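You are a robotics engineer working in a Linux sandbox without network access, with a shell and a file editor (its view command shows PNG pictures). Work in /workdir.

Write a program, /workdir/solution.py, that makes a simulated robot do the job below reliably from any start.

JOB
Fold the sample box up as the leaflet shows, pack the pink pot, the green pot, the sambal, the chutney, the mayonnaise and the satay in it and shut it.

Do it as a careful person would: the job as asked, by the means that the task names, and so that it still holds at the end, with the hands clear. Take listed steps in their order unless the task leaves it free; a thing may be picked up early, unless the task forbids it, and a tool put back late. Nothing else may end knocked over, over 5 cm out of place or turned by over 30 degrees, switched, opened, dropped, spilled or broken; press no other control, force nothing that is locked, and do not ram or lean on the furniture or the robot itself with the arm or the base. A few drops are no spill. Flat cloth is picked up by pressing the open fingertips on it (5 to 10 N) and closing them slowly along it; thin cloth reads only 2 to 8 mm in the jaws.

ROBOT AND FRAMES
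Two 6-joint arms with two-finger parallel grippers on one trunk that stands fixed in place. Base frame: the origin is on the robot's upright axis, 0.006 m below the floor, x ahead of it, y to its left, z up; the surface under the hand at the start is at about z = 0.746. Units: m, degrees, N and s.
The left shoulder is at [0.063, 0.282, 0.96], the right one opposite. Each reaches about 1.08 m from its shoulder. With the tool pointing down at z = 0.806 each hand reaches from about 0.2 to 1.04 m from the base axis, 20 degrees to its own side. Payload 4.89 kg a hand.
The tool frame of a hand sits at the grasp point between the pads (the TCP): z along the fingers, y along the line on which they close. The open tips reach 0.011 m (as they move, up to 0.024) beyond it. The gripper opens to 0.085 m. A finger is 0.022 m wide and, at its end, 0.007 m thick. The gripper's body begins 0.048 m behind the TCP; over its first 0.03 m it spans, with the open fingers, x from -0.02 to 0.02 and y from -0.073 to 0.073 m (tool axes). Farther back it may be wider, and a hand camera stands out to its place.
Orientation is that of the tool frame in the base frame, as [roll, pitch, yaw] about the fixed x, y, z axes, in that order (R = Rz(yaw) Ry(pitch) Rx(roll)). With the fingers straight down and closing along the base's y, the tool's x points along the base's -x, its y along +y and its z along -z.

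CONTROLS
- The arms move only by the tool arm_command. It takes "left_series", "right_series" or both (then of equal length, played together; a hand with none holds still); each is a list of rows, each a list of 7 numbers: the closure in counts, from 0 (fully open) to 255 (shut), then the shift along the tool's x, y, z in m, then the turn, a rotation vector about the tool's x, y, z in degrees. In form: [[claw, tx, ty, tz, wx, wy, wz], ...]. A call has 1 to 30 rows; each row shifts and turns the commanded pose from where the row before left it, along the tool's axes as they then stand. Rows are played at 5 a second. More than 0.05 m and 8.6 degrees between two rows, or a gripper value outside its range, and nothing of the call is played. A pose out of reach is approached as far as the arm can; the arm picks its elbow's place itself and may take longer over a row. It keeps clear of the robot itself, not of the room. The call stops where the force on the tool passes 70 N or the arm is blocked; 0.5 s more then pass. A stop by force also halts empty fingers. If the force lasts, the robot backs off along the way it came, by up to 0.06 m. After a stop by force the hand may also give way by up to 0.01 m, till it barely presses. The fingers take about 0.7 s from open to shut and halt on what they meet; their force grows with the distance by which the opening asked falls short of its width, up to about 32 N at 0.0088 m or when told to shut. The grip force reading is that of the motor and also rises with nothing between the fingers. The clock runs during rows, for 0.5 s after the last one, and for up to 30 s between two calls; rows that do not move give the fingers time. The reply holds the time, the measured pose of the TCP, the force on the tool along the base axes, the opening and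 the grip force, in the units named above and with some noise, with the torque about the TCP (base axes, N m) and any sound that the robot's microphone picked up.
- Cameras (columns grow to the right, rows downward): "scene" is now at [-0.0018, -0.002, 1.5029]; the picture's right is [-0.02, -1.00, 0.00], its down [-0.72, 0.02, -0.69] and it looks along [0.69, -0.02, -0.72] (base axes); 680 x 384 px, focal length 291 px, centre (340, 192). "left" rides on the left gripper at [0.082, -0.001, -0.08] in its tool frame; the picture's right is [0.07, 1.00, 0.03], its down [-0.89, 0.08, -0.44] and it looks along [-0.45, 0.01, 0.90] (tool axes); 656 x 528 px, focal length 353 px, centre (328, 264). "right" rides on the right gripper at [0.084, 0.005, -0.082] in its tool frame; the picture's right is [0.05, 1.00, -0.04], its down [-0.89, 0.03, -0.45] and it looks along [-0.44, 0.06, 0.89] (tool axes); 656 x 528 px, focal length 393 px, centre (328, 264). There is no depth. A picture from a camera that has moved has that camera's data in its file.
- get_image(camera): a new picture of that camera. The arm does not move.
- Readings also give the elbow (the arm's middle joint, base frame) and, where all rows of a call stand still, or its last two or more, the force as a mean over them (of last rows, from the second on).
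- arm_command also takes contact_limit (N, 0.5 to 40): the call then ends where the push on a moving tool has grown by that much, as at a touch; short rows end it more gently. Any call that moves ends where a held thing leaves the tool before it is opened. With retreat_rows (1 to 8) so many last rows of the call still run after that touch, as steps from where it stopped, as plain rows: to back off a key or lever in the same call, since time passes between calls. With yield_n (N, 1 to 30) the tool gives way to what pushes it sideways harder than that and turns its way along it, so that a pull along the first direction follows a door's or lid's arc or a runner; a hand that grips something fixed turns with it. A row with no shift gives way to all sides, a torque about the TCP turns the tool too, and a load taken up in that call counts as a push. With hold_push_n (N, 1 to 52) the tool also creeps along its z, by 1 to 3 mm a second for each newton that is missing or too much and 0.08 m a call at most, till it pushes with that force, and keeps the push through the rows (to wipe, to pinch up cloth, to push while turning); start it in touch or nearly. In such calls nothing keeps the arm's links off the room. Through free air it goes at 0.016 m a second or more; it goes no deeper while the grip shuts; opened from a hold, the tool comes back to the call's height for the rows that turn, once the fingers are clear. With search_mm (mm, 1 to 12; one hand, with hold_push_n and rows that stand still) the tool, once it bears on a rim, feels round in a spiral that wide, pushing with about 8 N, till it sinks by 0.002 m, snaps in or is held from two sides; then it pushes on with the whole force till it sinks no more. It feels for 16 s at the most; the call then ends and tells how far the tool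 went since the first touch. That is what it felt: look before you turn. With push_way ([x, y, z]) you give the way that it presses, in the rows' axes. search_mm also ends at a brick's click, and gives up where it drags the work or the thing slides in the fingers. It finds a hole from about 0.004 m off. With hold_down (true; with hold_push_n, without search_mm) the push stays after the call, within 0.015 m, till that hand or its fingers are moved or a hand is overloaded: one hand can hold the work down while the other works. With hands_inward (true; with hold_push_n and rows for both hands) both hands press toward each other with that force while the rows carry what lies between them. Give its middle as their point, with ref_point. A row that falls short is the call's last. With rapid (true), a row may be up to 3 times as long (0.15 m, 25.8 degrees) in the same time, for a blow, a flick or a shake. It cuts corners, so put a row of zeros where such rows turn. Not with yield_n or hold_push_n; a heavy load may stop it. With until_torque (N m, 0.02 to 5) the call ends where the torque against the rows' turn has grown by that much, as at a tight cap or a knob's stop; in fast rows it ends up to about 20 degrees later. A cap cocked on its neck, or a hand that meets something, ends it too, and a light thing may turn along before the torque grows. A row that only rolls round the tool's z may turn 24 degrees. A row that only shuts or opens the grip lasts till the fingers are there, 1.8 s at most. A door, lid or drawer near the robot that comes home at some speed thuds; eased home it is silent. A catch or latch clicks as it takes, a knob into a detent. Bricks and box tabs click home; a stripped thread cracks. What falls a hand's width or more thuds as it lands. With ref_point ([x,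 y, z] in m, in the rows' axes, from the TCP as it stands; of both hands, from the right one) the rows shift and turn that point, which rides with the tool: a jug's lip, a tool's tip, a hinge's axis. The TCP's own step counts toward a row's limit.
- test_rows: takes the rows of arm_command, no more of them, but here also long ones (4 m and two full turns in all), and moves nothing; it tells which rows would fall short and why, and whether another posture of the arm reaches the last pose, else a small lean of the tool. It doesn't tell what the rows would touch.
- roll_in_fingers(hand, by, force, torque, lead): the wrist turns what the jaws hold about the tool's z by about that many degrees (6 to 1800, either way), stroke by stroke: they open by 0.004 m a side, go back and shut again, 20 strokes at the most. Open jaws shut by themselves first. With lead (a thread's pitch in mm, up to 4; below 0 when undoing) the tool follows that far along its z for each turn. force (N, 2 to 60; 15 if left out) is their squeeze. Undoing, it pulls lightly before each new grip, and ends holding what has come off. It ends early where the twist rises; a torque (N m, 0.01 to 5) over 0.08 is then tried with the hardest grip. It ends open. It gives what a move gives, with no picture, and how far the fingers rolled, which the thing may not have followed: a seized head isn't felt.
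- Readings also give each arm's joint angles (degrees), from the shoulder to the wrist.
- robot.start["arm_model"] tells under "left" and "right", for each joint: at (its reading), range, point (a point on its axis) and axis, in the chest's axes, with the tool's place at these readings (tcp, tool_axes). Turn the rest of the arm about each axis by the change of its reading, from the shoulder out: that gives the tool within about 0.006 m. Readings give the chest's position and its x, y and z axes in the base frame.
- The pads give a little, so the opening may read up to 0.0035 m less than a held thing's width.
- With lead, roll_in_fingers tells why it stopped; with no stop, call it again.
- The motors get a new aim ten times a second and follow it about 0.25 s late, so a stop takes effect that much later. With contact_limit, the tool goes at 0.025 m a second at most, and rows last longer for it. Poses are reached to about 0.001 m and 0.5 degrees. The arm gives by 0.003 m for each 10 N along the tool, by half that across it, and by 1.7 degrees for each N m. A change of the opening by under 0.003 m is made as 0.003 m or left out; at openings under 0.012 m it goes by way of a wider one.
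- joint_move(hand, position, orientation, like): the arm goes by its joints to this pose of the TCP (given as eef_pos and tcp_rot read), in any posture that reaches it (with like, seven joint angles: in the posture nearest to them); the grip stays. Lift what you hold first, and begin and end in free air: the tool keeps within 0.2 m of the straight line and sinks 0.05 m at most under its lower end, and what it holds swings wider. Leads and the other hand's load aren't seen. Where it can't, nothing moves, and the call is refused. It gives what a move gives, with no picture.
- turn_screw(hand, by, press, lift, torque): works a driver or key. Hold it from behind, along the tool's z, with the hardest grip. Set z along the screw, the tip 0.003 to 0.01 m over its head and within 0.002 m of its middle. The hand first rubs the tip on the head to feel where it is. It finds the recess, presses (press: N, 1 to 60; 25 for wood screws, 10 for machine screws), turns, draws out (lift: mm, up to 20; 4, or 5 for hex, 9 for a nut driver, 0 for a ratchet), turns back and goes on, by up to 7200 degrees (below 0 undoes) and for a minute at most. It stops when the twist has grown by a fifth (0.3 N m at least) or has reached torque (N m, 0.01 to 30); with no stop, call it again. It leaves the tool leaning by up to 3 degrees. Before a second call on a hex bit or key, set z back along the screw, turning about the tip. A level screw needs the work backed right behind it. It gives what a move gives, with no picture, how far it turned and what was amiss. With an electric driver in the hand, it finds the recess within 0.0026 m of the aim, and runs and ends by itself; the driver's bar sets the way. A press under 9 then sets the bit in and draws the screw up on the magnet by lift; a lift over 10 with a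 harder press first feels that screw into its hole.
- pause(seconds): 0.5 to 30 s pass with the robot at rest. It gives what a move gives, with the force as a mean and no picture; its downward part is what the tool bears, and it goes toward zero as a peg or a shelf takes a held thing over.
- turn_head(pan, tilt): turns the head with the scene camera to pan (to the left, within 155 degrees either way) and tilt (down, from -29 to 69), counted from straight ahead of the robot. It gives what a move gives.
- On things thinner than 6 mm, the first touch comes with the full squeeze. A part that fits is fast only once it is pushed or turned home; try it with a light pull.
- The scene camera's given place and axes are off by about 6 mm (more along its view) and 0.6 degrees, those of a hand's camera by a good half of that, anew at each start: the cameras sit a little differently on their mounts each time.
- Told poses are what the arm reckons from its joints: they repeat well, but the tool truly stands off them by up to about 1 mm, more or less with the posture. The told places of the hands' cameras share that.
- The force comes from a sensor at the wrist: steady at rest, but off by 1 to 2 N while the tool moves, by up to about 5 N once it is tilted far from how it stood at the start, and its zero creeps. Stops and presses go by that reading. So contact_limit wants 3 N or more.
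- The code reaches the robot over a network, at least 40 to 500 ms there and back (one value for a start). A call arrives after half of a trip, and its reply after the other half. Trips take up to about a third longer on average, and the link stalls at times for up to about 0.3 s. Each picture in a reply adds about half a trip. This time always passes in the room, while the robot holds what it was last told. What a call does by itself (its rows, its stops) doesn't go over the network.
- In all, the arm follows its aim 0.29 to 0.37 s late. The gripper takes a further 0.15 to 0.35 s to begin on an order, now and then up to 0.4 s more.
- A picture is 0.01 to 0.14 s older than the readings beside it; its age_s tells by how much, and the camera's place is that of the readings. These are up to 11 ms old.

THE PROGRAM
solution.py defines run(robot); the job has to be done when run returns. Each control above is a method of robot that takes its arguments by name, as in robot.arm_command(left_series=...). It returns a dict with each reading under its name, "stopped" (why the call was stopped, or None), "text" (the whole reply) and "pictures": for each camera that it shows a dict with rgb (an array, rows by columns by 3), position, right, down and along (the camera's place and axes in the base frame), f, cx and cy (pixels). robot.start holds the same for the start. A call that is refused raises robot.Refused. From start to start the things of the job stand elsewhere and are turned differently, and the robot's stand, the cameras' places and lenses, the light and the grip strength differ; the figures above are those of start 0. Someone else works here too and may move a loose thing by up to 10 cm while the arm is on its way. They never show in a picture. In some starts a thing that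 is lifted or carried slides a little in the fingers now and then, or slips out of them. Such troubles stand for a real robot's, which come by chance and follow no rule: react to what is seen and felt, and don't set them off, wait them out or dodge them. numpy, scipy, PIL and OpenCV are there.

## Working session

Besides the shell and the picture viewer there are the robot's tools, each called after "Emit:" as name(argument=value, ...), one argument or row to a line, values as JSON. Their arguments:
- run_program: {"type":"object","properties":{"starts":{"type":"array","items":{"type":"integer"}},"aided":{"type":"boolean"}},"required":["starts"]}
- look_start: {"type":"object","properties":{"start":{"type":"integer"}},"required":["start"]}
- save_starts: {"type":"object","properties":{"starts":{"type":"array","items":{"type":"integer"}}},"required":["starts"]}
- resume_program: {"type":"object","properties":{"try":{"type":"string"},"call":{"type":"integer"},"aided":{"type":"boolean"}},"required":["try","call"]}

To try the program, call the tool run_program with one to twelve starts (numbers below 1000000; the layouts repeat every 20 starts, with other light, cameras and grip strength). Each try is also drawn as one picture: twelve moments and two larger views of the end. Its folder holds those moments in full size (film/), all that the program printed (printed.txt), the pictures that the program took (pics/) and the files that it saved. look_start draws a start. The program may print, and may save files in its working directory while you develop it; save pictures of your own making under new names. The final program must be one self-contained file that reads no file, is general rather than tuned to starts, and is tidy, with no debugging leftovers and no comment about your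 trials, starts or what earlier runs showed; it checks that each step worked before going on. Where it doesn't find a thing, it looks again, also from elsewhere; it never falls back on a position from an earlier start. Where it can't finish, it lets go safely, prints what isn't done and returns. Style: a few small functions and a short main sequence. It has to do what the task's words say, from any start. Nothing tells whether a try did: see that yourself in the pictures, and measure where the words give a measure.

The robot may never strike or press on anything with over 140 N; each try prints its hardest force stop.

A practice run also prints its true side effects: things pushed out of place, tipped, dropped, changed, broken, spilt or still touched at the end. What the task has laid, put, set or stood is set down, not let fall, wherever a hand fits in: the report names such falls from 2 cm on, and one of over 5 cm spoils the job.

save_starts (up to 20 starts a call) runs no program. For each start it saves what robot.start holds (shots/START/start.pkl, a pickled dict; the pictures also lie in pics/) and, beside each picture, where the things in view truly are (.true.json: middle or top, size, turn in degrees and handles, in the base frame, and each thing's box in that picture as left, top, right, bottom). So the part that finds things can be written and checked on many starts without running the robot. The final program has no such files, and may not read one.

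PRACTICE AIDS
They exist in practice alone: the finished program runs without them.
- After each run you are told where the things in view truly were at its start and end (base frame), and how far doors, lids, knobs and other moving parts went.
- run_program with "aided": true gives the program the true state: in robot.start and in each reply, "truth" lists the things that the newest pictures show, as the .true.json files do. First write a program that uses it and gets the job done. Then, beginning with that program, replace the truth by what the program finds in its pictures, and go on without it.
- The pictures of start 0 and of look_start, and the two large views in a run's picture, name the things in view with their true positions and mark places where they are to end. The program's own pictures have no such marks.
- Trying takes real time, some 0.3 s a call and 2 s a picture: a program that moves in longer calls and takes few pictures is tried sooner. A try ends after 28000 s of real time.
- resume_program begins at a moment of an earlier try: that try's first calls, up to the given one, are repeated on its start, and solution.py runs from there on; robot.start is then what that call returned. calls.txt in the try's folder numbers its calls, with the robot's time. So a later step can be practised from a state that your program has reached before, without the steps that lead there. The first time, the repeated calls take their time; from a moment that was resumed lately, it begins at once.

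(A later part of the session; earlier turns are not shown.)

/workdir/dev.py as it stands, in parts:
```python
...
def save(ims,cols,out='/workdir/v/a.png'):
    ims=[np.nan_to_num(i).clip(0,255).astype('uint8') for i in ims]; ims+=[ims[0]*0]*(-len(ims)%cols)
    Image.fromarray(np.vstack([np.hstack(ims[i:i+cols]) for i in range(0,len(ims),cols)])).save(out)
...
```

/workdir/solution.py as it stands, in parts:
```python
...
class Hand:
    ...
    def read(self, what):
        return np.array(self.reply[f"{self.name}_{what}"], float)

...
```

Emit:
run_program(
  starts=[305,312,309,300,318],
)

```text
start 305: the program ran to its end; ended at 1681 s after 593 calls; force stops 0; side effects: none; picture: runs/092_start305/film.png
truly, at the start (base frame, m): sample box middle [0.565, 0.196, 0.745], turned 73.0 degrees; pink pot middle [0.684, -0.029, 0.758], turned -136.0 degrees; sample box inside top [0.563, 0.197, 0.746], turned 73.0 degrees; green pot middle [0.703, -0.128, 0.758], turned -59.0 degrees; sambal middle [0.578, -0.103, 0.758], turned -49.0 degrees; chutney middle [0.445, -0.111, 0.758], turned 6.0 degrees; mayonnaise middle [0.521, -0.045, 0.758], turned 61.0 degrees; satay middle [0.44, -0.199, 0.758], turned -51.0 degrees; sample box right side middle [0.601, 0.314, 0.745], turned to 0.0 degrees (shut 90.0, open 0.0); sample box right back ear middle [0.503, 0.344, 0.745], turned to 0.0 degrees (shut 90.0, open 0.0); sample box back wall middle [0.466, 0.226, 0.745], turned to -0.0 degrees (shut 90.0, open 0.0); sample box right front ear middle [0.701, 0.283, 0.745], turned to -0.0 degrees (shut 90.0, open 0.0); sample box front wall middle [0.663, 0.166, 0.745], turned to -0.0 degrees (shut 90.0, open 0.0); sample box wall top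 middle [0.687, 0.158, 0.745], turned to -0.0 degrees (shut 90.0, open 0.0); sample box right lid wing middle [0.403, 0.364, 0.745], turned to 0.0 degrees (shut 90.0, open 0.0); sample box lid middle [0.372, 0.255, 0.745], turned to 0.0 degrees (shut 90.0, open 0.0)
truly, at the end (base frame, m): sample box inside top [0.574, 0.127, 0.746], turned 4.0 degrees; rack frame middle [0.62, -0.486, 0.771], turned -89.0 degrees; sample box back wall middle [0.569, 0.207, 0.766], turned to 88.8 degrees (shut 90.0, open 0.0); top rail middle [0.638, -0.302, 0.749], turned 0.0 degrees; sample box left lid wing middle [0.479, 0.122, 0.768], turned to 94.7 degrees (shut 90.0, open 0.0); sample box left side middle [0.473, 0.118, 0.766], turned to 89.4 degrees (shut 90.0, open 0.0); sample box lid middle [0.574, 0.131, 0.784], turned to 93.6 degrees (shut 90.0, open 0.0); top rail middle [0.679, -0.248, 0.749], turned -4.0 degrees
truly, parts that move: sample box right side turns from 90 (shut) to 0 (open) degrees: 0 at the start, 0 to 140 on the way, 89.3 at the end; sample box right back ear turns from 90 (shut) to 0 (open) degrees: 0 at the start, -11.8 to 154.6 on the way, 89.4 at the end; sample box back wall turns from 90 (shut) to 0 (open) degrees: -0 at the start, -0.1 to 92.1 on the way, 88.8 at the end; sample box right front ear turns from 90 (shut) to 0 (open) degrees: -0 at the start, -11.8 to 139.3 on the way, 89.5 at the end; sample box front wall turns from 90 (shut) to 0 (open) degrees: -0 at the start, -0 to 91.8 on the way, 89.3 at the end; sample box wall top turns from 90 (shut) to 0 (open) degrees: -0 at the start, -0 to 97.1 on the way, 91.9 at the end; sample box right lid wing turns from 90 (shut) to 0 (open) degrees: 0 at the start, 0 to 155.9 on the way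, 92.8 at the end; sample box lid turns from 90 (shut) to 0 (open) degrees: 0 at the start, -0.1 to 93.6 on the way, 93.6 at the end
The box is folded, packed and shut.

start 312: the program ran to its end; ended at 1400 s after 576 calls; force stops 0; side effects: none; picture: runs/092_start312/film.png
truly, at the start (base frame, m): sample box middle [0.664, 0.212, 0.739], turned 125.0 degrees; pink pot middle [0.888, -0.088, 0.752], turned -72.0 degrees; sample box inside top [0.663, 0.211, 0.741], turned 125.0 degrees; green pot middle [0.55, -0.141, 0.752], turned -129.0 degrees; sambal middle [0.815, -0.107, 0.752], turned 18.0 degrees; chutney middle [0.706, -0.082, 0.752], turned 147.0 degrees; mayonnaise middle [0.571, -0.05, 0.752], turned -165.0 degrees; satay middle [0.813, 0.002, 0.752], turned -91.0 degrees; sample box back wall middle [0.579, 0.154, 0.739], turned to -0.0 degrees (shut 90.0, open 0.0); sample box right back ear middle [0.51, 0.255, 0.739], turned to 0.0 degrees (shut 90.0, open 0.0); sample box right side middle [0.594, 0.314, 0.739], turned to 0.0 degrees (shut 90.0, open 0.0); sample box lid middle [0.498, 0.098, 0.739], turned to 0.0 degrees (shut 90.0, open 0.0); top rail middle [0.745, -0.232, 0.744], turned 8.0 degrees; sample box right lid wing middle [0.432, 0.19, 0.739], turned to 0.0 degrees (shut 90.0, open 0.0); sample box front wall middle [0.749, 0.271, 0.739], turned to -0.0 degrees (shut 90.0, open 0.0); sample box left back ear middle [0.649, 0.053, 0.739], turned to 0.0 degrees (shut 90.0, open 0.0)
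truly, at the end (base frame, m): sample box inside top [0.577, 0.117, 0.741], turned 4.0 degrees; sample box back wall middle [0.571, 0.197, 0.761], turned to 88.9 degrees (shut 90.0, open 0.0); sample box left lid wing middle [0.481, 0.112, 0.762], turned to 94.3 degrees (shut 90.0, open 0.0); sample box left side middle [0.476, 0.108, 0.761], turned to 89.4 degrees (shut 90.0, open 0.0); sample box lid middle [0.577, 0.121, 0.779], turned to 93.6 degrees (shut 90.0, open 0.0)
truly, parts that move: sample box back wall turns from 90 (shut) to 0 (open) degrees: -0 at the start, -0.1 to 91 on the way, 88.9 at the end; sample box right back ear turns from 90 (shut) to 0 (open) degrees: 0 at the start, -13.5 to 156.6 on the way, 89.5 at the end; sample box right side turns from 90 (shut) to 0 (open) degrees: 0 at the start, 0 to 140.8 on the way, 89.1 at the end; sample box lid turns from 90 (shut) to 0 (open) degrees: 0 at the start, -0.1 to 93.6 on the way, 93.6 at the end; sample box right lid wing turns from 90 (shut) to 0 (open) degrees: 0 at the start, 0 to 156.5 on the way, 92.9 at the end; sample box front wall turns from 90 (shut) to 0 (open) degrees: -0 at the start, -0.1 to 92.9 on the way, 89.3 at the end; sample box left back ear turns from 90 (shut) to 0 (open) degrees: 0 at the start, -14.8 to 154.9 on the way, 89.5 at the end; sample box right front ear turns from 90 (shut) to 0 (open) degrees: -0 at the start, -13.5 to 137.8 on the way, 89.5 at the end
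The box is folded, packed and shut.

start 309: the program ran to its end; ended at 1301 s after 544 calls; force stops 0; side effects: none; picture: runs/092_start309/film.png
truly, at the start (base frame, m): sample box middle [0.585, 0.188, 0.737], turned 94.0 degrees; pink pot middle [0.775, -0.099, 0.751], turned 98.0 degrees; sample box inside top [0.583, 0.188, 0.738], turned 94.0 degrees; green pot middle [0.936, -0.169, 0.751], turned -15.0 degrees; sambal middle [0.555, -0.123, 0.751], turned 173.0 degrees; chutney middle [0.56, -0.026, 0.751], turned -95.0 degrees; mayonnaise middle [0.816, -0.003, 0.751], turned -1.0 degrees; satay middle [0.648, -0.011, 0.751], turned -173.0 degrees; peg cap middle [0.793, -0.373, 0.743], turned 79.0 degrees; top rail middle [0.683, -0.257, 0.741], turned -11.0 degrees; peg cap middle [0.777, -0.422, 0.743], turned 98.0 degrees; rack frame middle [0.62, -0.46, 0.763], turned -104.0 degrees; top rail middle [0.682, -0.197, 0.741], turned -7.0 degrees; peg cap middle [0.771, -0.484, 0.743], turned 95.0 degrees; sample box right side middle [0.576, 0.311, 0.737], turned to 0.0 degrees (shut 90.0, open 0.0); sample box front wall middle [0.688, 0.195, 0.737], turned to -0.0 degrees (shut 90.0, open 0.0)
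truly, at the end (base frame, m): sample box inside top [0.572, 0.134, 0.738], turned 3.0 degrees; rack frame middle [0.62, -0.46, 0.763], turned -104.0 degrees; sample box back wall middle [0.567, 0.215, 0.759], turned to 87.2 degrees (shut 90.0, open 0.0); sample box left lid wing middle [0.476, 0.132, 0.76], turned to 94.0 degrees (shut 90.0, open 0.0); sample box lid middle [0.572, 0.14, 0.777], turned to 95.0 degrees (shut 90.0, open 0.0); sample box left side middle [0.471, 0.126, 0.759], turned to 89.7 degrees (shut 90.0, open 0.0); top rail middle [0.683, -0.257, 0.741], turned -11.0 degrees
truly, parts that move: sample box right side turns from 90 (shut) to 0 (open) degrees: 0 at the start, 0 to 139.3 on the way, 89.2 at the end; sample box front wall turns from 90 (shut) to 0 (open) degrees: -0 at the start, -0 to 92.5 on the way, 89.3 at the end; sample box right back ear turns from 90 (shut) to 0 (open) degrees: 0 at the start, -10.4 to 154.9 on the way, 89.3 at the end; sample box right lid wing turns from 90 (shut) to 0 (open) degrees: 0 at the start, 0 to 156.9 on the way, 93.1 at the end; sample box back wall turns from 90 (shut) to 0 (open) degrees: -0 at the start, -0.4 to 90.6 on the way, 87.2 at the end; sample box lid turns from 90 (shut) to 0 (open) degrees: -0 at the start, -0.1 to 95 on the way, 95 at the end; sample box right front ear turns from 90 (shut) to 0 (open) degrees: -0 at the start, -10.4 to 138.6 on the way, 89.5 at the end; sample box lid flap turns from 90 (shut) to 0 (open) degrees: -0 at the start, -0 to 110 on the way, 84.6 at the end
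The box is folded, packed and shut.

start 300: the program ran to its end; ended at 1457 s after 579 calls; force stops 0; side effects: none; picture: runs/092_start300/film.png
truly, at the start (base frame, m): sample box middle [0.673, 0.187, 0.748], turned 16.0 degrees; pink pot middle [0.946, -0.087, 0.761], turned -31.0 degrees; sample box inside top [0.673, 0.188, 0.749], turned 16.0 degrees; green pot middle [0.73, -0.007, 0.761], turned 15.0 degrees; sambal middle [0.797, -0.04, 0.761], turned -141.0 degrees; chutney middle [0.545, -0.164, 0.761], turned 158.0 degrees; mayonnaise middle [0.706, -0.141, 0.761], turned -55.0 degrees; satay middle [0.542, -0.036, 0.761], turned 75.0 degrees; sample box left back ear middle [0.527, 0.251, 0.748], turned to 0.0 degrees (shut 90.0, open 0.0); sample box left lid wing middle [0.507, 0.351, 0.748], turned to 0.0 degrees (shut 90.0, open 0.0); sample box left side middle [0.555, 0.152, 0.748], turned to 0.0 degrees (shut 90.0, open 0.0); sample box back wall middle [0.644, 0.286, 0.748], turned to -0.0 degrees (shut 90.0, open 0.0); sample box lid middle [0.617, 0.38, 0.748], turned to 0.0 degrees (shut 90.0, open 0.0); sample box left front ear middle [0.585, 0.051, 0.748], turned to -0.0 degrees (shut 90.0, open 0.0); sample box lid flap middle [0.591, 0.47, 0.748], turned to 0.0 degrees (shut 90.0, open 0.0); sample box front wall middle [0.702, 0.087, 0.748], turned to -0.0 degrees (shut 90.0, open 0.0)
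truly, at the end (base frame, m): sample box inside top [0.574, 0.142, 0.749], turned 4.0 degrees; sample box back wall middle [0.569, 0.222, 0.77], turned to 88.0 degrees (shut 90.0, open 0.0); sample box left lid wing middle [0.478, 0.138, 0.771], turned to 94.6 degrees (shut 90.0, open 0.0); sample box left side middle [0.473, 0.134, 0.77], turned to 89.5 degrees (shut 90.0, open 0.0); sample box lid middle [0.574, 0.147, 0.788], turned to 94.5 degrees (shut 90.0, open 0.0); rack frame middle [0.745, -0.443, 0.774], turned -84.0 degrees
truly, parts that move: sample box left back ear turns from 90 (shut) to 0 (open) degrees: 0 at the start, -17.1 to 154 on the way, 89.4 at the end; sample box left lid wing turns from 90 (shut) to 0 (open) degrees: 0 at the start, 0 to 159.1 on the way, 94.6 at the end; sample box left side turns from 90 (shut) to 0 (open) degrees: 0 at the start, 0 to 142.1 on the way, 89.5 at the end; sample box back wall turns from 90 (shut) to 0 (open) degrees: -0 at the start, -0.1 to 91.4 on the way, 88 at the end; sample box lid turns from 90 (shut) to 0 (open) degrees: 0 at the start, -0.5 to 94.5 on the way, 94.5 at the end; sample box left front ear turns from 90 (shut) to 0 (open) degrees: -0 at the start, -17.1 to 138.7 on the way, 89.5 at the end; sample box lid flap turns from 90 (shut) to 0 (open) degrees: 0 at the start, 0 to 107.5 on the way, 85.2 at the end; sample box front wall turns from 90 (shut) to 0 (open) degrees: -0 at the start, -0 to 92.8 on the way, 89.3 at the end
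The box is folded, packed and shut.

start 318: the program ran to its end; ended at 1446 s after 586 calls; force stops 0; side effects: none; picture: runs/092_start318/film.png
truly, at the start (base frame, m): sample box middle [0.695, 0.055, 0.738], turned 86.0 degrees; pink pot middle [0.533, -0.148, 0.751], turned -63.0 degrees; sample box inside top [0.693, 0.055, 0.74], turned 86.0 degrees; green pot middle [0.562, -0.207, 0.751], turned 51.0 degrees; sambal middle [0.696, -0.182, 0.751], turned -153.0 degrees; chutney middle [0.834, -0.214, 0.751], turned -62.0 degrees; mayonnaise middle [0.906, -0.298, 0.751], turned -150.0 degrees; satay middle [0.654, -0.24, 0.751], turned 61.0 degrees; sample box right side middle [0.703, 0.177, 0.738], turned to 0.0 degrees (shut 90.0, open 0.0); sample box right back ear middle [0.601, 0.184, 0.738], turned to 0.0 degrees (shut 90.0, open 0.0); sample box right front ear middle [0.808, 0.17, 0.738], turned to -0.0 degrees (shut 90.0, open 0.0); top rail middle [0.698, -0.379, 0.743], turned -8.0 degrees; rack frame middle [0.619, -0.569, 0.765], turned -93.0 degrees; sample box back wall middle [0.592, 0.062, 0.738], turned to -0.0 degrees (shut 90.0, open 0.0); sample box front wall middle [0.798, 0.047, 0.738], turned to -0.0 degrees (shut 90.0, open 0.0); top rail middle [0.7, -0.303, 0.743], turned 0.0 degrees
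truly, at the end (base frame, m): sample box inside top [0.575, 0.113, 0.74], turned 5.0 degrees; rack frame middle [0.619, -0.569, 0.765], turned -93.0 degrees; sample box back wall middle [0.569, 0.194, 0.76], turned to 87.2 degrees (shut 90.0, open 0.0); top rail middle [0.698, -0.379, 0.743], turned -8.0 degrees; top rail middle [0.7, -0.303, 0.743], turned 0.0 degrees; sample box left lid wing middle [0.479, 0.109, 0.762], turned to 92.3 degrees (shut 90.0, open 0.0); sample box lid middle [0.575, 0.119, 0.778], turned to 95.2 degrees (shut 90.0, open 0.0); sample box left side middle [0.474, 0.103, 0.76], turned to 89.6 degrees (shut 90.0, open 0.0)
truly, parts that move: sample box right side turns from 90 (shut) to 0 (open) degrees: 0 at the start, 0 to 138.3 on the way, 89.4 at the end; sample box right back ear turns from 90 (shut) to 0 (open) degrees: 0 at the start, -8.1 to 152.3 on the way, 89.3 at the end; sample box right front ear turns from 90 (shut) to 0 (open) degrees: -0 at the start, -8.2 to 138.7 on the way, 89.5 at the end; sample box back wall turns from 90 (shut) to 0 (open) degrees: -0 at the start, -0.1 to 91.2 on the way, 87.2 at the end; sample box front wall turns from 90 (shut) to 0 (open) degrees: -0 at the start, -0 to 92.4 on the way, 89.3 at the end; sample box right lid wing turns from 90 (shut) to 0 (open) degrees: 0 at the start, 0 to 156.1 on the way, 92.4 at the end; sample box wall top turns from 90 (shut) to 0 (open) degrees: -0 at the start, -0 to 97.9 on the way, 92.7 at the end; sample box inner wall turns from 90 (shut) to 0 (open) degrees: 0 at the start, -1.3 to 109.6 on the way, 86.4 at the end
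The box is folded, packed and shut.
```

Emit:
run_program(
  starts=[301,302,303,307,314],
)

```text
start 301: the program ran to its end; ended at 1366 s after 554 calls; force stops 1, the hardest at 70 N; side effects: none; picture: runs/093_start301/film.png
truly, at the start (base frame, m): sample box middle [0.548, 0.304, 0.749], turned 32.0 degrees; pink pot middle [0.768, -0.059, 0.763], turned -50.0 degrees; sample box inside top [0.547, 0.306, 0.75], turned 32.0 degrees; green pot middle [0.606, 0.078, 0.763], turned -143.0 degrees; sambal middle [0.614, -0.043, 0.763], turned -32.0 degrees; chutney middle [0.896, -0.051, 0.763], turned 132.0 degrees; mayonnaise middle [0.696, 0.078, 0.763], turned -81.0 degrees; satay middle [0.46, 0.068, 0.763], turned -149.0 degrees; top rail middle [0.653, -0.208, 0.753], turned -4.0 degrees; top rail middle [0.699, -0.139, 0.753], turned -2.0 degrees; sample box right side middle [0.653, 0.369, 0.749], turned to 0.0 degrees (shut 90.0, open 0.0); sample box front wall middle [0.602, 0.216, 0.749], turned to -0.0 degrees (shut 90.0, open 0.0); sample box right front ear middle [0.708, 0.279, 0.749], turned to -0.0 degrees (shut 90.0, open 0.0); sample box wall top middle [0.615, 0.195, 0.749], turned to -0.0 degrees (shut 90.0, open 0.0); sample box back wall middle [0.494, 0.392, 0.749], turned to -0.0 degrees (shut 90.0, open 0.0); sample box right back ear middle [0.599, 0.456, 0.749], turned to 0.0 degrees (shut 90.0, open 0.0)
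truly, at the end (base frame, m): sample box inside top [0.579, 0.239, 0.75], turned 4.0 degrees; sample box left back ear middle [0.496, 0.31, 0.77], turned to 89.5 degrees (shut 90.0, open 0.0); sample box back wall middle [0.573, 0.319, 0.77], turned to 89.9 degrees (shut 90.0, open 0.0); sample box left lid wing middle [0.483, 0.233, 0.772], turned to 93.4 degrees (shut 90.0, open 0.0); sample box left side middle [0.478, 0.23, 0.77], turned to 89.4 degrees (shut 90.0, open 0.0); sample box lid middle [0.579, 0.242, 0.788], turned to 92.6 degrees (shut 90.0, open 0.0); rack frame middle [0.663, -0.398, 0.775], turned -91.0 degrees; sample box wall top middle [0.585, 0.159, 0.792], turned to 91.4 degrees (shut 90.0, open 0.0); sample box lid flap middle [0.585, 0.166, 0.768], turned to 87.4 degrees (shut 90.0, open 0.0); sample box inner wall middle [0.585, 0.163, 0.77], turned to 87.8 degrees (shut 90.0, open 0.0); sample box right side middle [0.681, 0.245, 0.77], turned to 89.4 degrees (shut 90.0, open 0.0); sample box front wall middle [0.585, 0.156, 0.77], turned to 89.3 degrees (shut 90.0, open 0.0); top rail middle [0.653, -0.208, 0.753], turned -4.0 degrees
truly, parts that move: sample box right side turns from 90 (shut) to 0 (open) degrees: 0 at the start, 0 to 139.1 on the way, 89.4 at the end; sample box front wall turns from 90 (shut) to 0 (open) degrees: -0 at the start, -0 to 93 on the way, 89.3 at the end; sample box right front ear turns from 90 (shut) to 0 (open) degrees: -0 at the start, -9.8 to 138.3 on the way, 89.5 at the end; sample box wall top turns from 90 (shut) to 0 (open) degrees: -0 at the start, -0 to 97.9 on the way, 91.4 at the end; sample box back wall turns from 90 (shut) to 0 (open) degrees: -0 at the start, -0.1 to 91.3 on the way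, 89.9 at the end; sample box right back ear turns from 90 (shut) to 0 (open) degrees: 0 at the start, -9.8 to 153.5 on the way, 89.5 at the end; sample box lid turns from 90 (shut) to 0 (open) degrees: 0 at the start, -0.3 to 92.6 on the way, 92.6 at the end; sample box left lid wing turns from 90 (shut) to 0 (open) degrees: 0 at the start, 0 to 157.2 on the way, 93.4 at the end
The box is folded, packed and shut.

start 302: the program ran to its end; ended at 1465 s after 588 calls; force stops 0; side effects: none; picture: runs/093_start302/film.png
truly, at the start (base frame, m): sample box middle [0.681, 0.31, 0.739], turned 27.0 degrees; pink pot middle [0.518, 0.046, 0.753], turned -111.0 degrees; sample box inside top [0.68, 0.312, 0.74], turned 27.0 degrees; green pot middle [0.801, -0.045, 0.753], turned -139.0 degrees; sambal middle [0.676, -0.072, 0.753], turned -158.0 degrees; chutney middle [0.905, -0.015, 0.753], turned 4.0 degrees; mayonnaise middle [0.561, -0.082, 0.753], turned -81.0 degrees; satay middle [0.704, 0.046, 0.753], turned 36.0 degrees; sample box right side middle [0.79, 0.366, 0.739], turned to 0.0 degrees (shut 90.0, open 0.0); sample box back wall middle [0.633, 0.402, 0.739], turned to -0.0 degrees (shut 90.0, open 0.0); sample box right back ear middle [0.743, 0.458, 0.739], turned to 0.0 degrees (shut 90.0, open 0.0); sample box front wall middle [0.728, 0.218, 0.739], turned to -0.0 degrees (shut 90.0, open 0.0); sample box lid middle [0.589, 0.489, 0.739], turned to 0.0 degrees (shut 90.0, open 0.0); sample box right front ear middle [0.838, 0.273, 0.739], turned to -0.0 degrees (shut 90.0, open 0.0); sample box right lid wing middle [0.688, 0.543, 0.739], turned to 0.0 degrees (shut 90.0, open 0.0); sample box wall top middle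 [0.739, 0.196, 0.739], turned to -0.0 degrees (shut 90.0, open 0.0)
truly, at the end (base frame, m): sample box inside top [0.577, 0.217, 0.74], turned 4.0 degrees; sample box back wall middle [0.571, 0.297, 0.76], turned to 88.9 degrees (shut 90.0, open 0.0); sample box left lid wing middle [0.481, 0.212, 0.762], turned to 92.8 degrees (shut 90.0, open 0.0); sample box left side middle [0.475, 0.207, 0.76], turned to 89.4 degrees (shut 90.0, open 0.0); sample box lid middle [0.576, 0.221, 0.778], turned to 93.5 degrees (shut 90.0, open 0.0); rack frame middle [0.67, -0.39, 0.765], turned -93.0 degrees; sample box wall top middle [0.583, 0.137, 0.782], turned to 91.8 degrees (shut 90.0, open 0.0); sample box right side middle [0.678, 0.223, 0.76], turned to 89.4 degrees (shut 90.0, open 0.0); sample box lid flap middle [0.582, 0.145, 0.758], turned to 86.4 degrees (shut 90.0, open 0.0); sample box inner wall middle [0.583, 0.141, 0.76], turned to 87.3 degrees (shut 90.0, open 0.0)
truly, parts that move: sample box right side turns from 90 (shut) to 0 (open) degrees: 0 at the start, 0 to 139.8 on the way, 89.4 at the end; sample box back wall turns from 90 (shut) to 0 (open) degrees: -0 at the start, -0.1 to 91.3 on the way, 88.9 at the end; sample box right back ear turns from 90 (shut) to 0 (open) degrees: 0 at the start, -11.5 to 154 on the way, 89.5 at the end; sample box front wall turns from 90 (shut) to 0 (open) degrees: -0 at the start, -0 to 92.7 on the way, 89.3 at the end; sample box lid turns from 90 (shut) to 0 (open) degrees: 0 at the start, -0.1 to 93.5 on the way, 93.5 at the end; sample box right front ear turns from 90 (shut) to 0 (open) degrees: -0 at the start, -11.5 to 139.5 on the way, 89.5 at the end; sample box right lid wing turns from 90 (shut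) to 0 (open) degrees: 0 at the start, 0 to 157.3 on the way, 93.4 at the end; sample box wall top turns from 90 (shut) to 0 (open) degrees: -0 at the start, -0 to 98.4 on the way, 91.8 at the end
The box is folded, packed and shut.

start 303: the program ran to its end; ended at 1328 s after 556 calls; force stops 0; side effects: none; picture: runs/093_start303/film.png
truly, at the start (base frame, m): sample box middle [0.676, 0.171, 0.749], turned 0.0 degrees; pink pot middle [0.977, -0.02, 0.763], turned 19.0 degrees; sample box inside top [0.676, 0.173, 0.75], turned 0.0 degrees; green pot middle [0.78, -0.132, 0.763], turned -2.0 degrees; sambal middle [0.629, -0.135, 0.763], turned 170.0 degrees; chutney middle [0.583, -0.085, 0.763], turned 143.0 degrees; mayonnaise middle [0.849, -0.046, 0.763], turned 54.0 degrees; satay middle [0.88, -0.142, 0.763], turned 133.0 degrees; sample box lid middle [0.674, 0.372, 0.749], turned to 0.0 degrees (shut 90.0, open 0.0); sample box right lid wing middle [0.788, 0.376, 0.749], turned to 0.0 degrees (shut 90.0, open 0.0); sample box lid flap middle [0.674, 0.466, 0.749], turned to 0.0 degrees (shut 90.0, open 0.0); sample box back wall middle [0.675, 0.274, 0.749], turned to -0.0 degrees (shut 90.0, open 0.0); sample box left lid wing middle [0.561, 0.374, 0.749], turned to 0.0 degrees (shut 90.0, open 0.0); sample box right back ear middle [0.798, 0.274, 0.749], turned to 0.0 degrees (shut 90.0, open 0.0); top rail middle [0.817, -0.232, 0.753], turned 1.0 degrees; sample box inner wall middle [0.676, 0.018, 0.749], turned to 0.0 degrees (shut 90.0, open 0.0)
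truly, at the end (base frame, m): sample box inside top [0.573, 0.11, 0.75], turned 3.0 degrees; sample box back wall middle [0.568, 0.191, 0.771], turned to 87.1 degrees (shut 90.0, open 0.0); sample box left lid wing middle [0.477, 0.107, 0.774], turned to 93.8 degrees (shut 90.0, open 0.0); sample box lid middle [0.572, 0.115, 0.79], turned to 94.1 degrees (shut 90.0, open 0.0); sample box left side middle [0.471, 0.102, 0.771], turned to 89.4 degrees (shut 90.0, open 0.0)
truly, parts that move: sample box lid turns from 90 (shut) to 0 (open) degrees: 0 at the start, -0.3 to 94.1 on the way, 94.1 at the end; sample box right lid wing turns from 90 (shut) to 0 (open) degrees: 0 at the start, 0 to 158.2 on the way, 94 at the end; sample box lid flap turns from 90 (shut) to 0 (open) degrees: 0 at the start, 0 to 111.3 on the way, 85.4 at the end; sample box back wall turns from 90 (shut) to 0 (open) degrees: -0 at the start, -0.2 to 91.5 on the way, 87.1 at the end; sample box left lid wing turns from 90 (shut) to 0 (open) degrees: 0 at the start, 0 to 157.9 on the way, 93.8 at the end; sample box right back ear turns from 90 (shut) to 0 (open) degrees: 0 at the start, -6.1 to 156.6 on the way, 89.3 at the end; sample box inner wall turns from 90 (shut) to 0 (open) degrees: 0 at the start, 0 to 109.4 on the way, 87.6 at the end; sample box wall top turns from 90 (shut) to 0 (open) degrees: -0 at the start, -0 to 98.4 on the way, 91.5 at the end
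The box is folded, packed and shut.

start 307: the program ran to its end; ended at 1365 s after 552 calls; force stops 0; side effects: none; picture: runs/093_start307/film.png
truly, at the start (base frame, m): sample box middle [0.503, 0.216, 0.736], turned 23.0 degrees; pink pot middle [0.573, -0.024, 0.749], turned -4.0 degrees; sample box inside top [0.503, 0.218, 0.737], turned 23.0 degrees; green pot middle [0.368, -0.088, 0.749], turned 44.0 degrees; sambal middle [0.475, -0.086, 0.749], turned 111.0 degrees; chutney middle [0.724, -0.104, 0.749], turned 112.0 degrees; mayonnaise middle [0.41, 0.003, 0.749], turned -140.0 degrees; satay middle [0.67, 0.008, 0.749], turned -29.0 degrees; sample box right back ear middle [0.578, 0.358, 0.736], turned to 0.0 degrees (shut 90.0, open 0.0); sample box right side middle [0.617, 0.263, 0.736], turned to 0.0 degrees (shut 90.0, open 0.0); top rail middle [0.622, -0.178, 0.74], turned 1.0 degrees; top rail middle [0.629, -0.232, 0.74], turned -3.0 degrees; sample box right lid wing middle [0.53, 0.448, 0.736], turned to 0.0 degrees (shut 90.0, open 0.0); sample box back wall middle [0.464, 0.312, 0.736], turned to -0.0 degrees (shut 90.0, open 0.0); sample box right front ear middle [0.657, 0.166, 0.736], turned to -0.0 degrees (shut 90.0, open 0.0); leaflet middle [0.886, 0.23, 0.867], turned -89.0 degrees
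truly, at the end (base frame, m): sample box inside top [0.58, 0.173, 0.737], turned 5.0 degrees; rack frame middle [0.605, -0.413, 0.762], turned -89.0 degrees; sample box back wall middle [0.573, 0.253, 0.757], turned to 87.2 degrees (shut 90.0, open 0.0); sample box left lid wing middle [0.484, 0.167, 0.759], turned to 91.3 degrees (shut 90.0, open 0.0); sample box left side middle [0.479, 0.161, 0.757], turned to 89.7 degrees (shut 90.0, open 0.0); sample box lid middle [0.58, 0.178, 0.775], turned to 95.3 degrees (shut 90.0, open 0.0); top rail middle [0.629, -0.232, 0.74], turned -3.0 degrees
truly, parts that move: sample box right back ear turns from 90 (shut) to 0 (open) degrees: 0 at the start, -8.1 to 153.7 on the way, 89.3 at the end; sample box right side turns from 90 (shut) to 0 (open) degrees: 0 at the start, 0 to 138.3 on the way, 89.1 at the end; sample box right lid wing turns from 90 (shut) to 0 (open) degrees: 0 at the start, 0 to 151.6 on the way, 89.6 at the end; sample box back wall turns from 90 (shut) to 0 (open) degrees: -0 at the start, -0.1 to 91.4 on the way, 87.2 at the end; sample box right front ear turns from 90 (shut) to 0 (open) degrees: -0 at the start, -8.1 to 136.4 on the way, 89.5 at the end; sample box lid turns from 90 (shut) to 0 (open) degrees: 0 at the start, -0.5 to 95.3 on the way, 95.3 at the end; sample box front wall turns from 90 (shut) to 0 (open) degrees: -0 at the start, -0 to 91.9 on the way, 89.3 at the end; sample box lid flap turns from 90 (shut) to 0 (open) degrees: 0 at the start, 0 to 101.6 on the way, 84.1 at the end
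The box is folded, packed and shut.

start 314: the program ran to its end; ended at 1465 s after 589 calls; force stops 0; side effects: none; picture: runs/093_start314/film.png
truly, at the start (base frame, m): sample box middle [0.672, 0.16, 0.75], turned 1.0 degrees; pink pot middle [0.822, -0.095, 0.763], turned -72.0 degrees; sample box inside top [0.672, 0.162, 0.751], turned 1.0 degrees; green pot middle [0.902, -0.114, 0.763], turned 157.0 degrees; sambal middle [0.642, -0.106, 0.763], turned 38.0 degrees; chutney middle [0.565, -0.148, 0.763], turned -83.0 degrees; mayonnaise middle [0.915, 0.03, 0.763], turned 127.0 degrees; satay middle [0.731, -0.077, 0.763], turned -164.0 degrees; sample box lid middle [0.669, 0.362, 0.75], turned to 0.0 degrees (shut 90.0, open 0.0); sample box back wall middle [0.67, 0.264, 0.75], turned to -0.0 degrees (shut 90.0, open 0.0); sample box right lid wing middle [0.782, 0.366, 0.75], turned to 0.0 degrees (shut 90.0, open 0.0); sample box right back ear middle [0.793, 0.265, 0.75], turned to 0.0 degrees (shut 90.0, open 0.0); sample box lid flap middle [0.667, 0.455, 0.75], turned to 0.0 degrees (shut 90.0, open 0.0); sample box left lid wing middle [0.555, 0.363, 0.75], turned to 0.0 degrees (shut 90.0, open 0.0); sample box right side middle [0.795, 0.162, 0.75], turned to 0.0 degrees (shut 90.0, open 0.0); sample box left back ear middle [0.547, 0.261, 0.75], turned to 0.0 degrees (shut 90.0, open 0.0)
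truly, at the end (base frame, m): sample box inside top [0.574, 0.113, 0.751], turned 4.0 degrees; sample box back wall middle [0.568, 0.194, 0.771], turned to 88.3 degrees (shut 90.0, open 0.0); sample box left lid wing middle [0.478, 0.109, 0.773], turned to 91.1 degrees (shut 90.0, open 0.0); sample box lid middle [0.574, 0.118, 0.789], turned to 94.1 degrees (shut 90.0, open 0.0); sample box left side middle [0.473, 0.104, 0.771], turned to 89.5 degrees (shut 90.0, open 0.0)
truly, parts that move: sample box lid turns from 90 (shut) to 0 (open) degrees: 0 at the start, -0.1 to 94.1 on the way, 94.1 at the end; sample box back wall turns from 90 (shut) to 0 (open) degrees: -0 at the start, -0.1 to 91 on the way, 88.3 at the end; sample box right lid wing turns from 90 (shut) to 0 (open) degrees: 0 at the start, 0 to 155.7 on the way, 92.5 at the end; sample box right back ear turns from 90 (shut) to 0 (open) degrees: 0 at the start, -9.2 to 153.6 on the way, 89.4 at the end; sample box lid flap turns from 90 (shut) to 0 (open) degrees: 0 at the start, 0 to 107.4 on the way, 85.6 at the end; sample box left lid wing turns from 90 (shut) to 0 (open) degrees: 0 at the start, 0 to 153.4 on the way, 91.1 at the end; sample box right side turns from 90 (shut) to 0 (open) degrees: 0 at the start, 0 to 138.8 on the way, 89.5 at the end; sample box left back ear turns from 90 (shut) to 0 (open) degrees: 0 at the start, -12.4 to 155.6 on the way, 89.8 at the end
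The box is folded, packed and shut.
```

```bash
cd /workdir && cat > verify.py <<'E'
import glob,sys
from PIL import Image, ImageDraw
ds=sorted(sum([glob.glob('runs/%s*'%a) for a in sys.argv[1:]],[]))
w,h=328,264
W=Image.new('RGB',(w*5,h*2*((len(ds)+4)//5)))
for i,d in enumerate(ds):
    L=sorted(glob.glob(d+'/pics/*_left.png'))
    for k,f in enumerate((L[-3],L[-1])):
        m=Image.open(f).convert('RGB').resize((w,h),Image.LANCZOS); ImageDraw.Draw(m).text((4,4),d[-3:],fill='yellow')
        W.paste(m,(w*(i%5),h*(2*(i//5)+k)))
W.save('/tmp/v.png')
E
python3 verify.py 092 093
```

```text
(no output)
```

View /tmp/v.png

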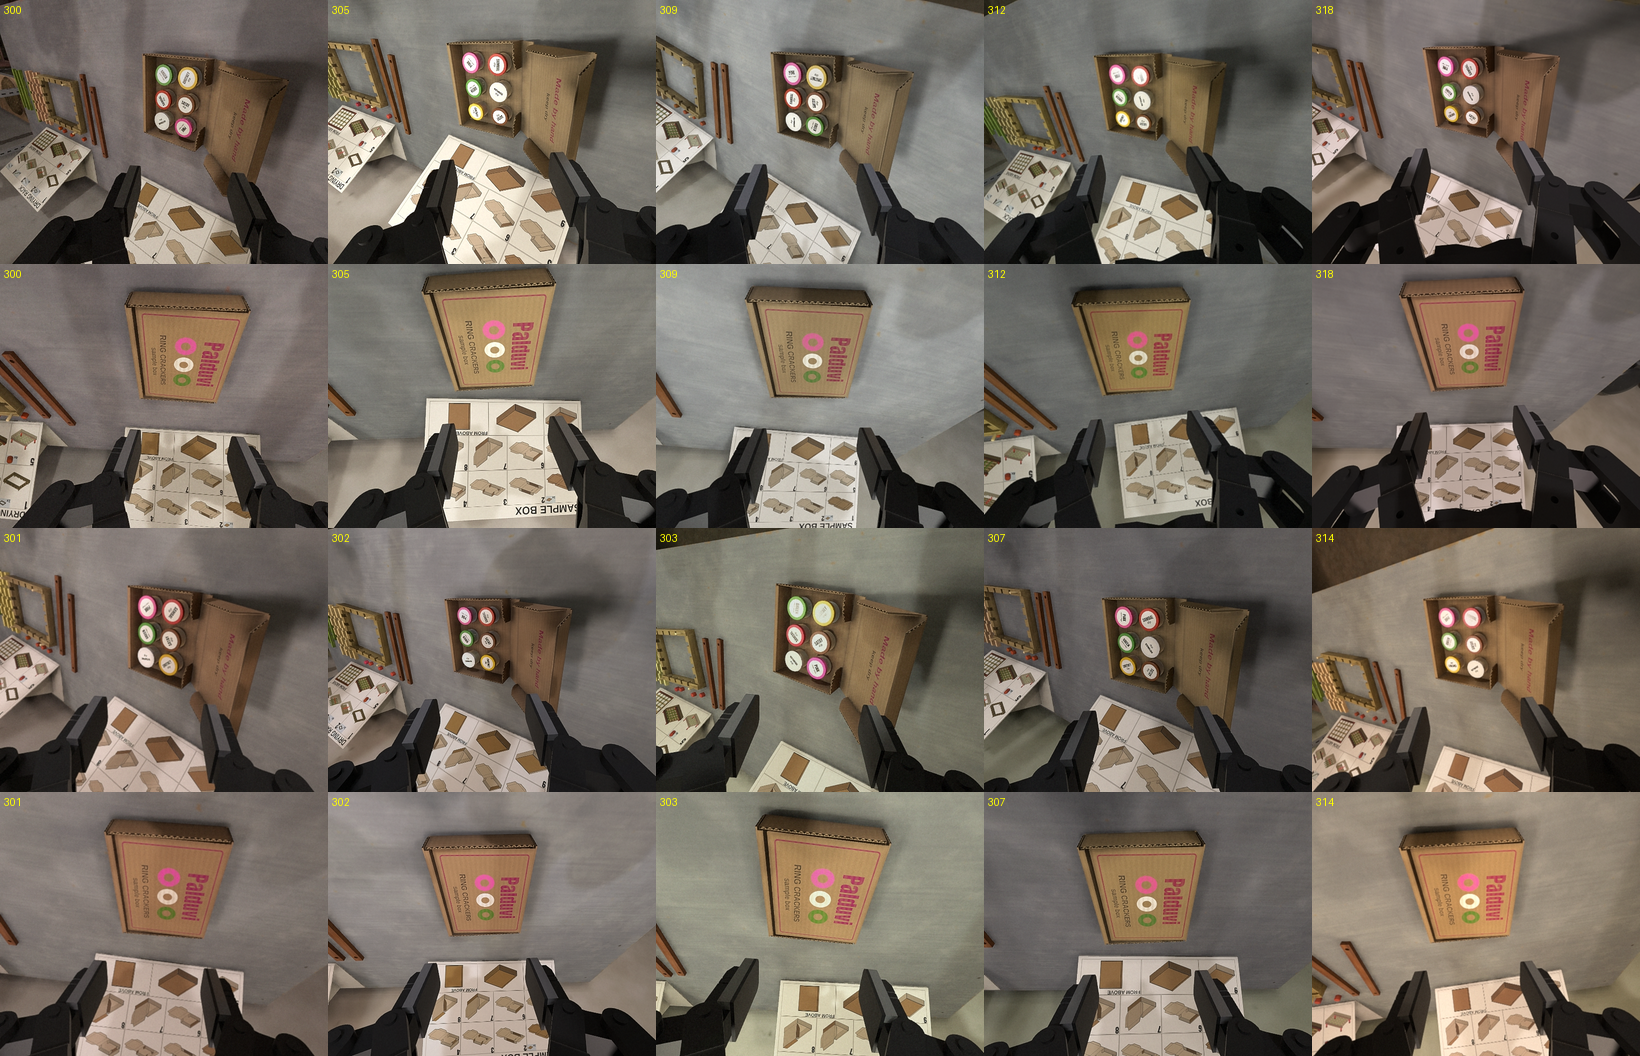

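```bash
cd /workdir && cmp solution.py runs/093_start314/solution.py && cmp solution.py runs/092_start300/solution.py && echo same; grep -nciE 'DEV|LOG\(|REP\(|open\(|pickle|truth' solution.py; grep -n 'print(' solution.py; cat runs/09[23]*/printed.txt | sort | uniq -c
```

```text
same
5
1037:            print(f"Trying to {name}: {trouble}")
1046:            print("Not done:", ", ".join(dict.fromkeys(name for name, *_ in STEPS[done:])))
1049:        print("The box is folded, packed and shut.")
     10 The box is folded, packed and shut.
```

```bash
cd /workdir && cmp solution.py final_v5.py && echo same && python3 -c "import ast;ast.parse(open('solution.py').read());print('parses')" && wc -l solution.py && grep -niE 'dev|log|rep\(|open\(' solution.py
```

```text
same
parses
1050 solution.py
211:    return np.log((rgb[..., 0] + 8) / (rgb[..., 2] + 8))
326:    grey = np.log(view.rgb.mean(-1) + 20)
348:    slope = slopes(np.log(rgb.min(-1) + 10), 1, 0.02 * cell)
367:    logs = np.log(colours)
368:    chroma = logs - logs.mean(1, keepdims=True)
369:    return np.c_[chroma / np.sqrt((chroma ** 2).sum(1, keepdims=True) + 0.01), logs[:, 0]]
376:    slope, best = slopes(np.log(rgb.min(-1) + 10), 1.5, 0.04), (0.4, None)
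```

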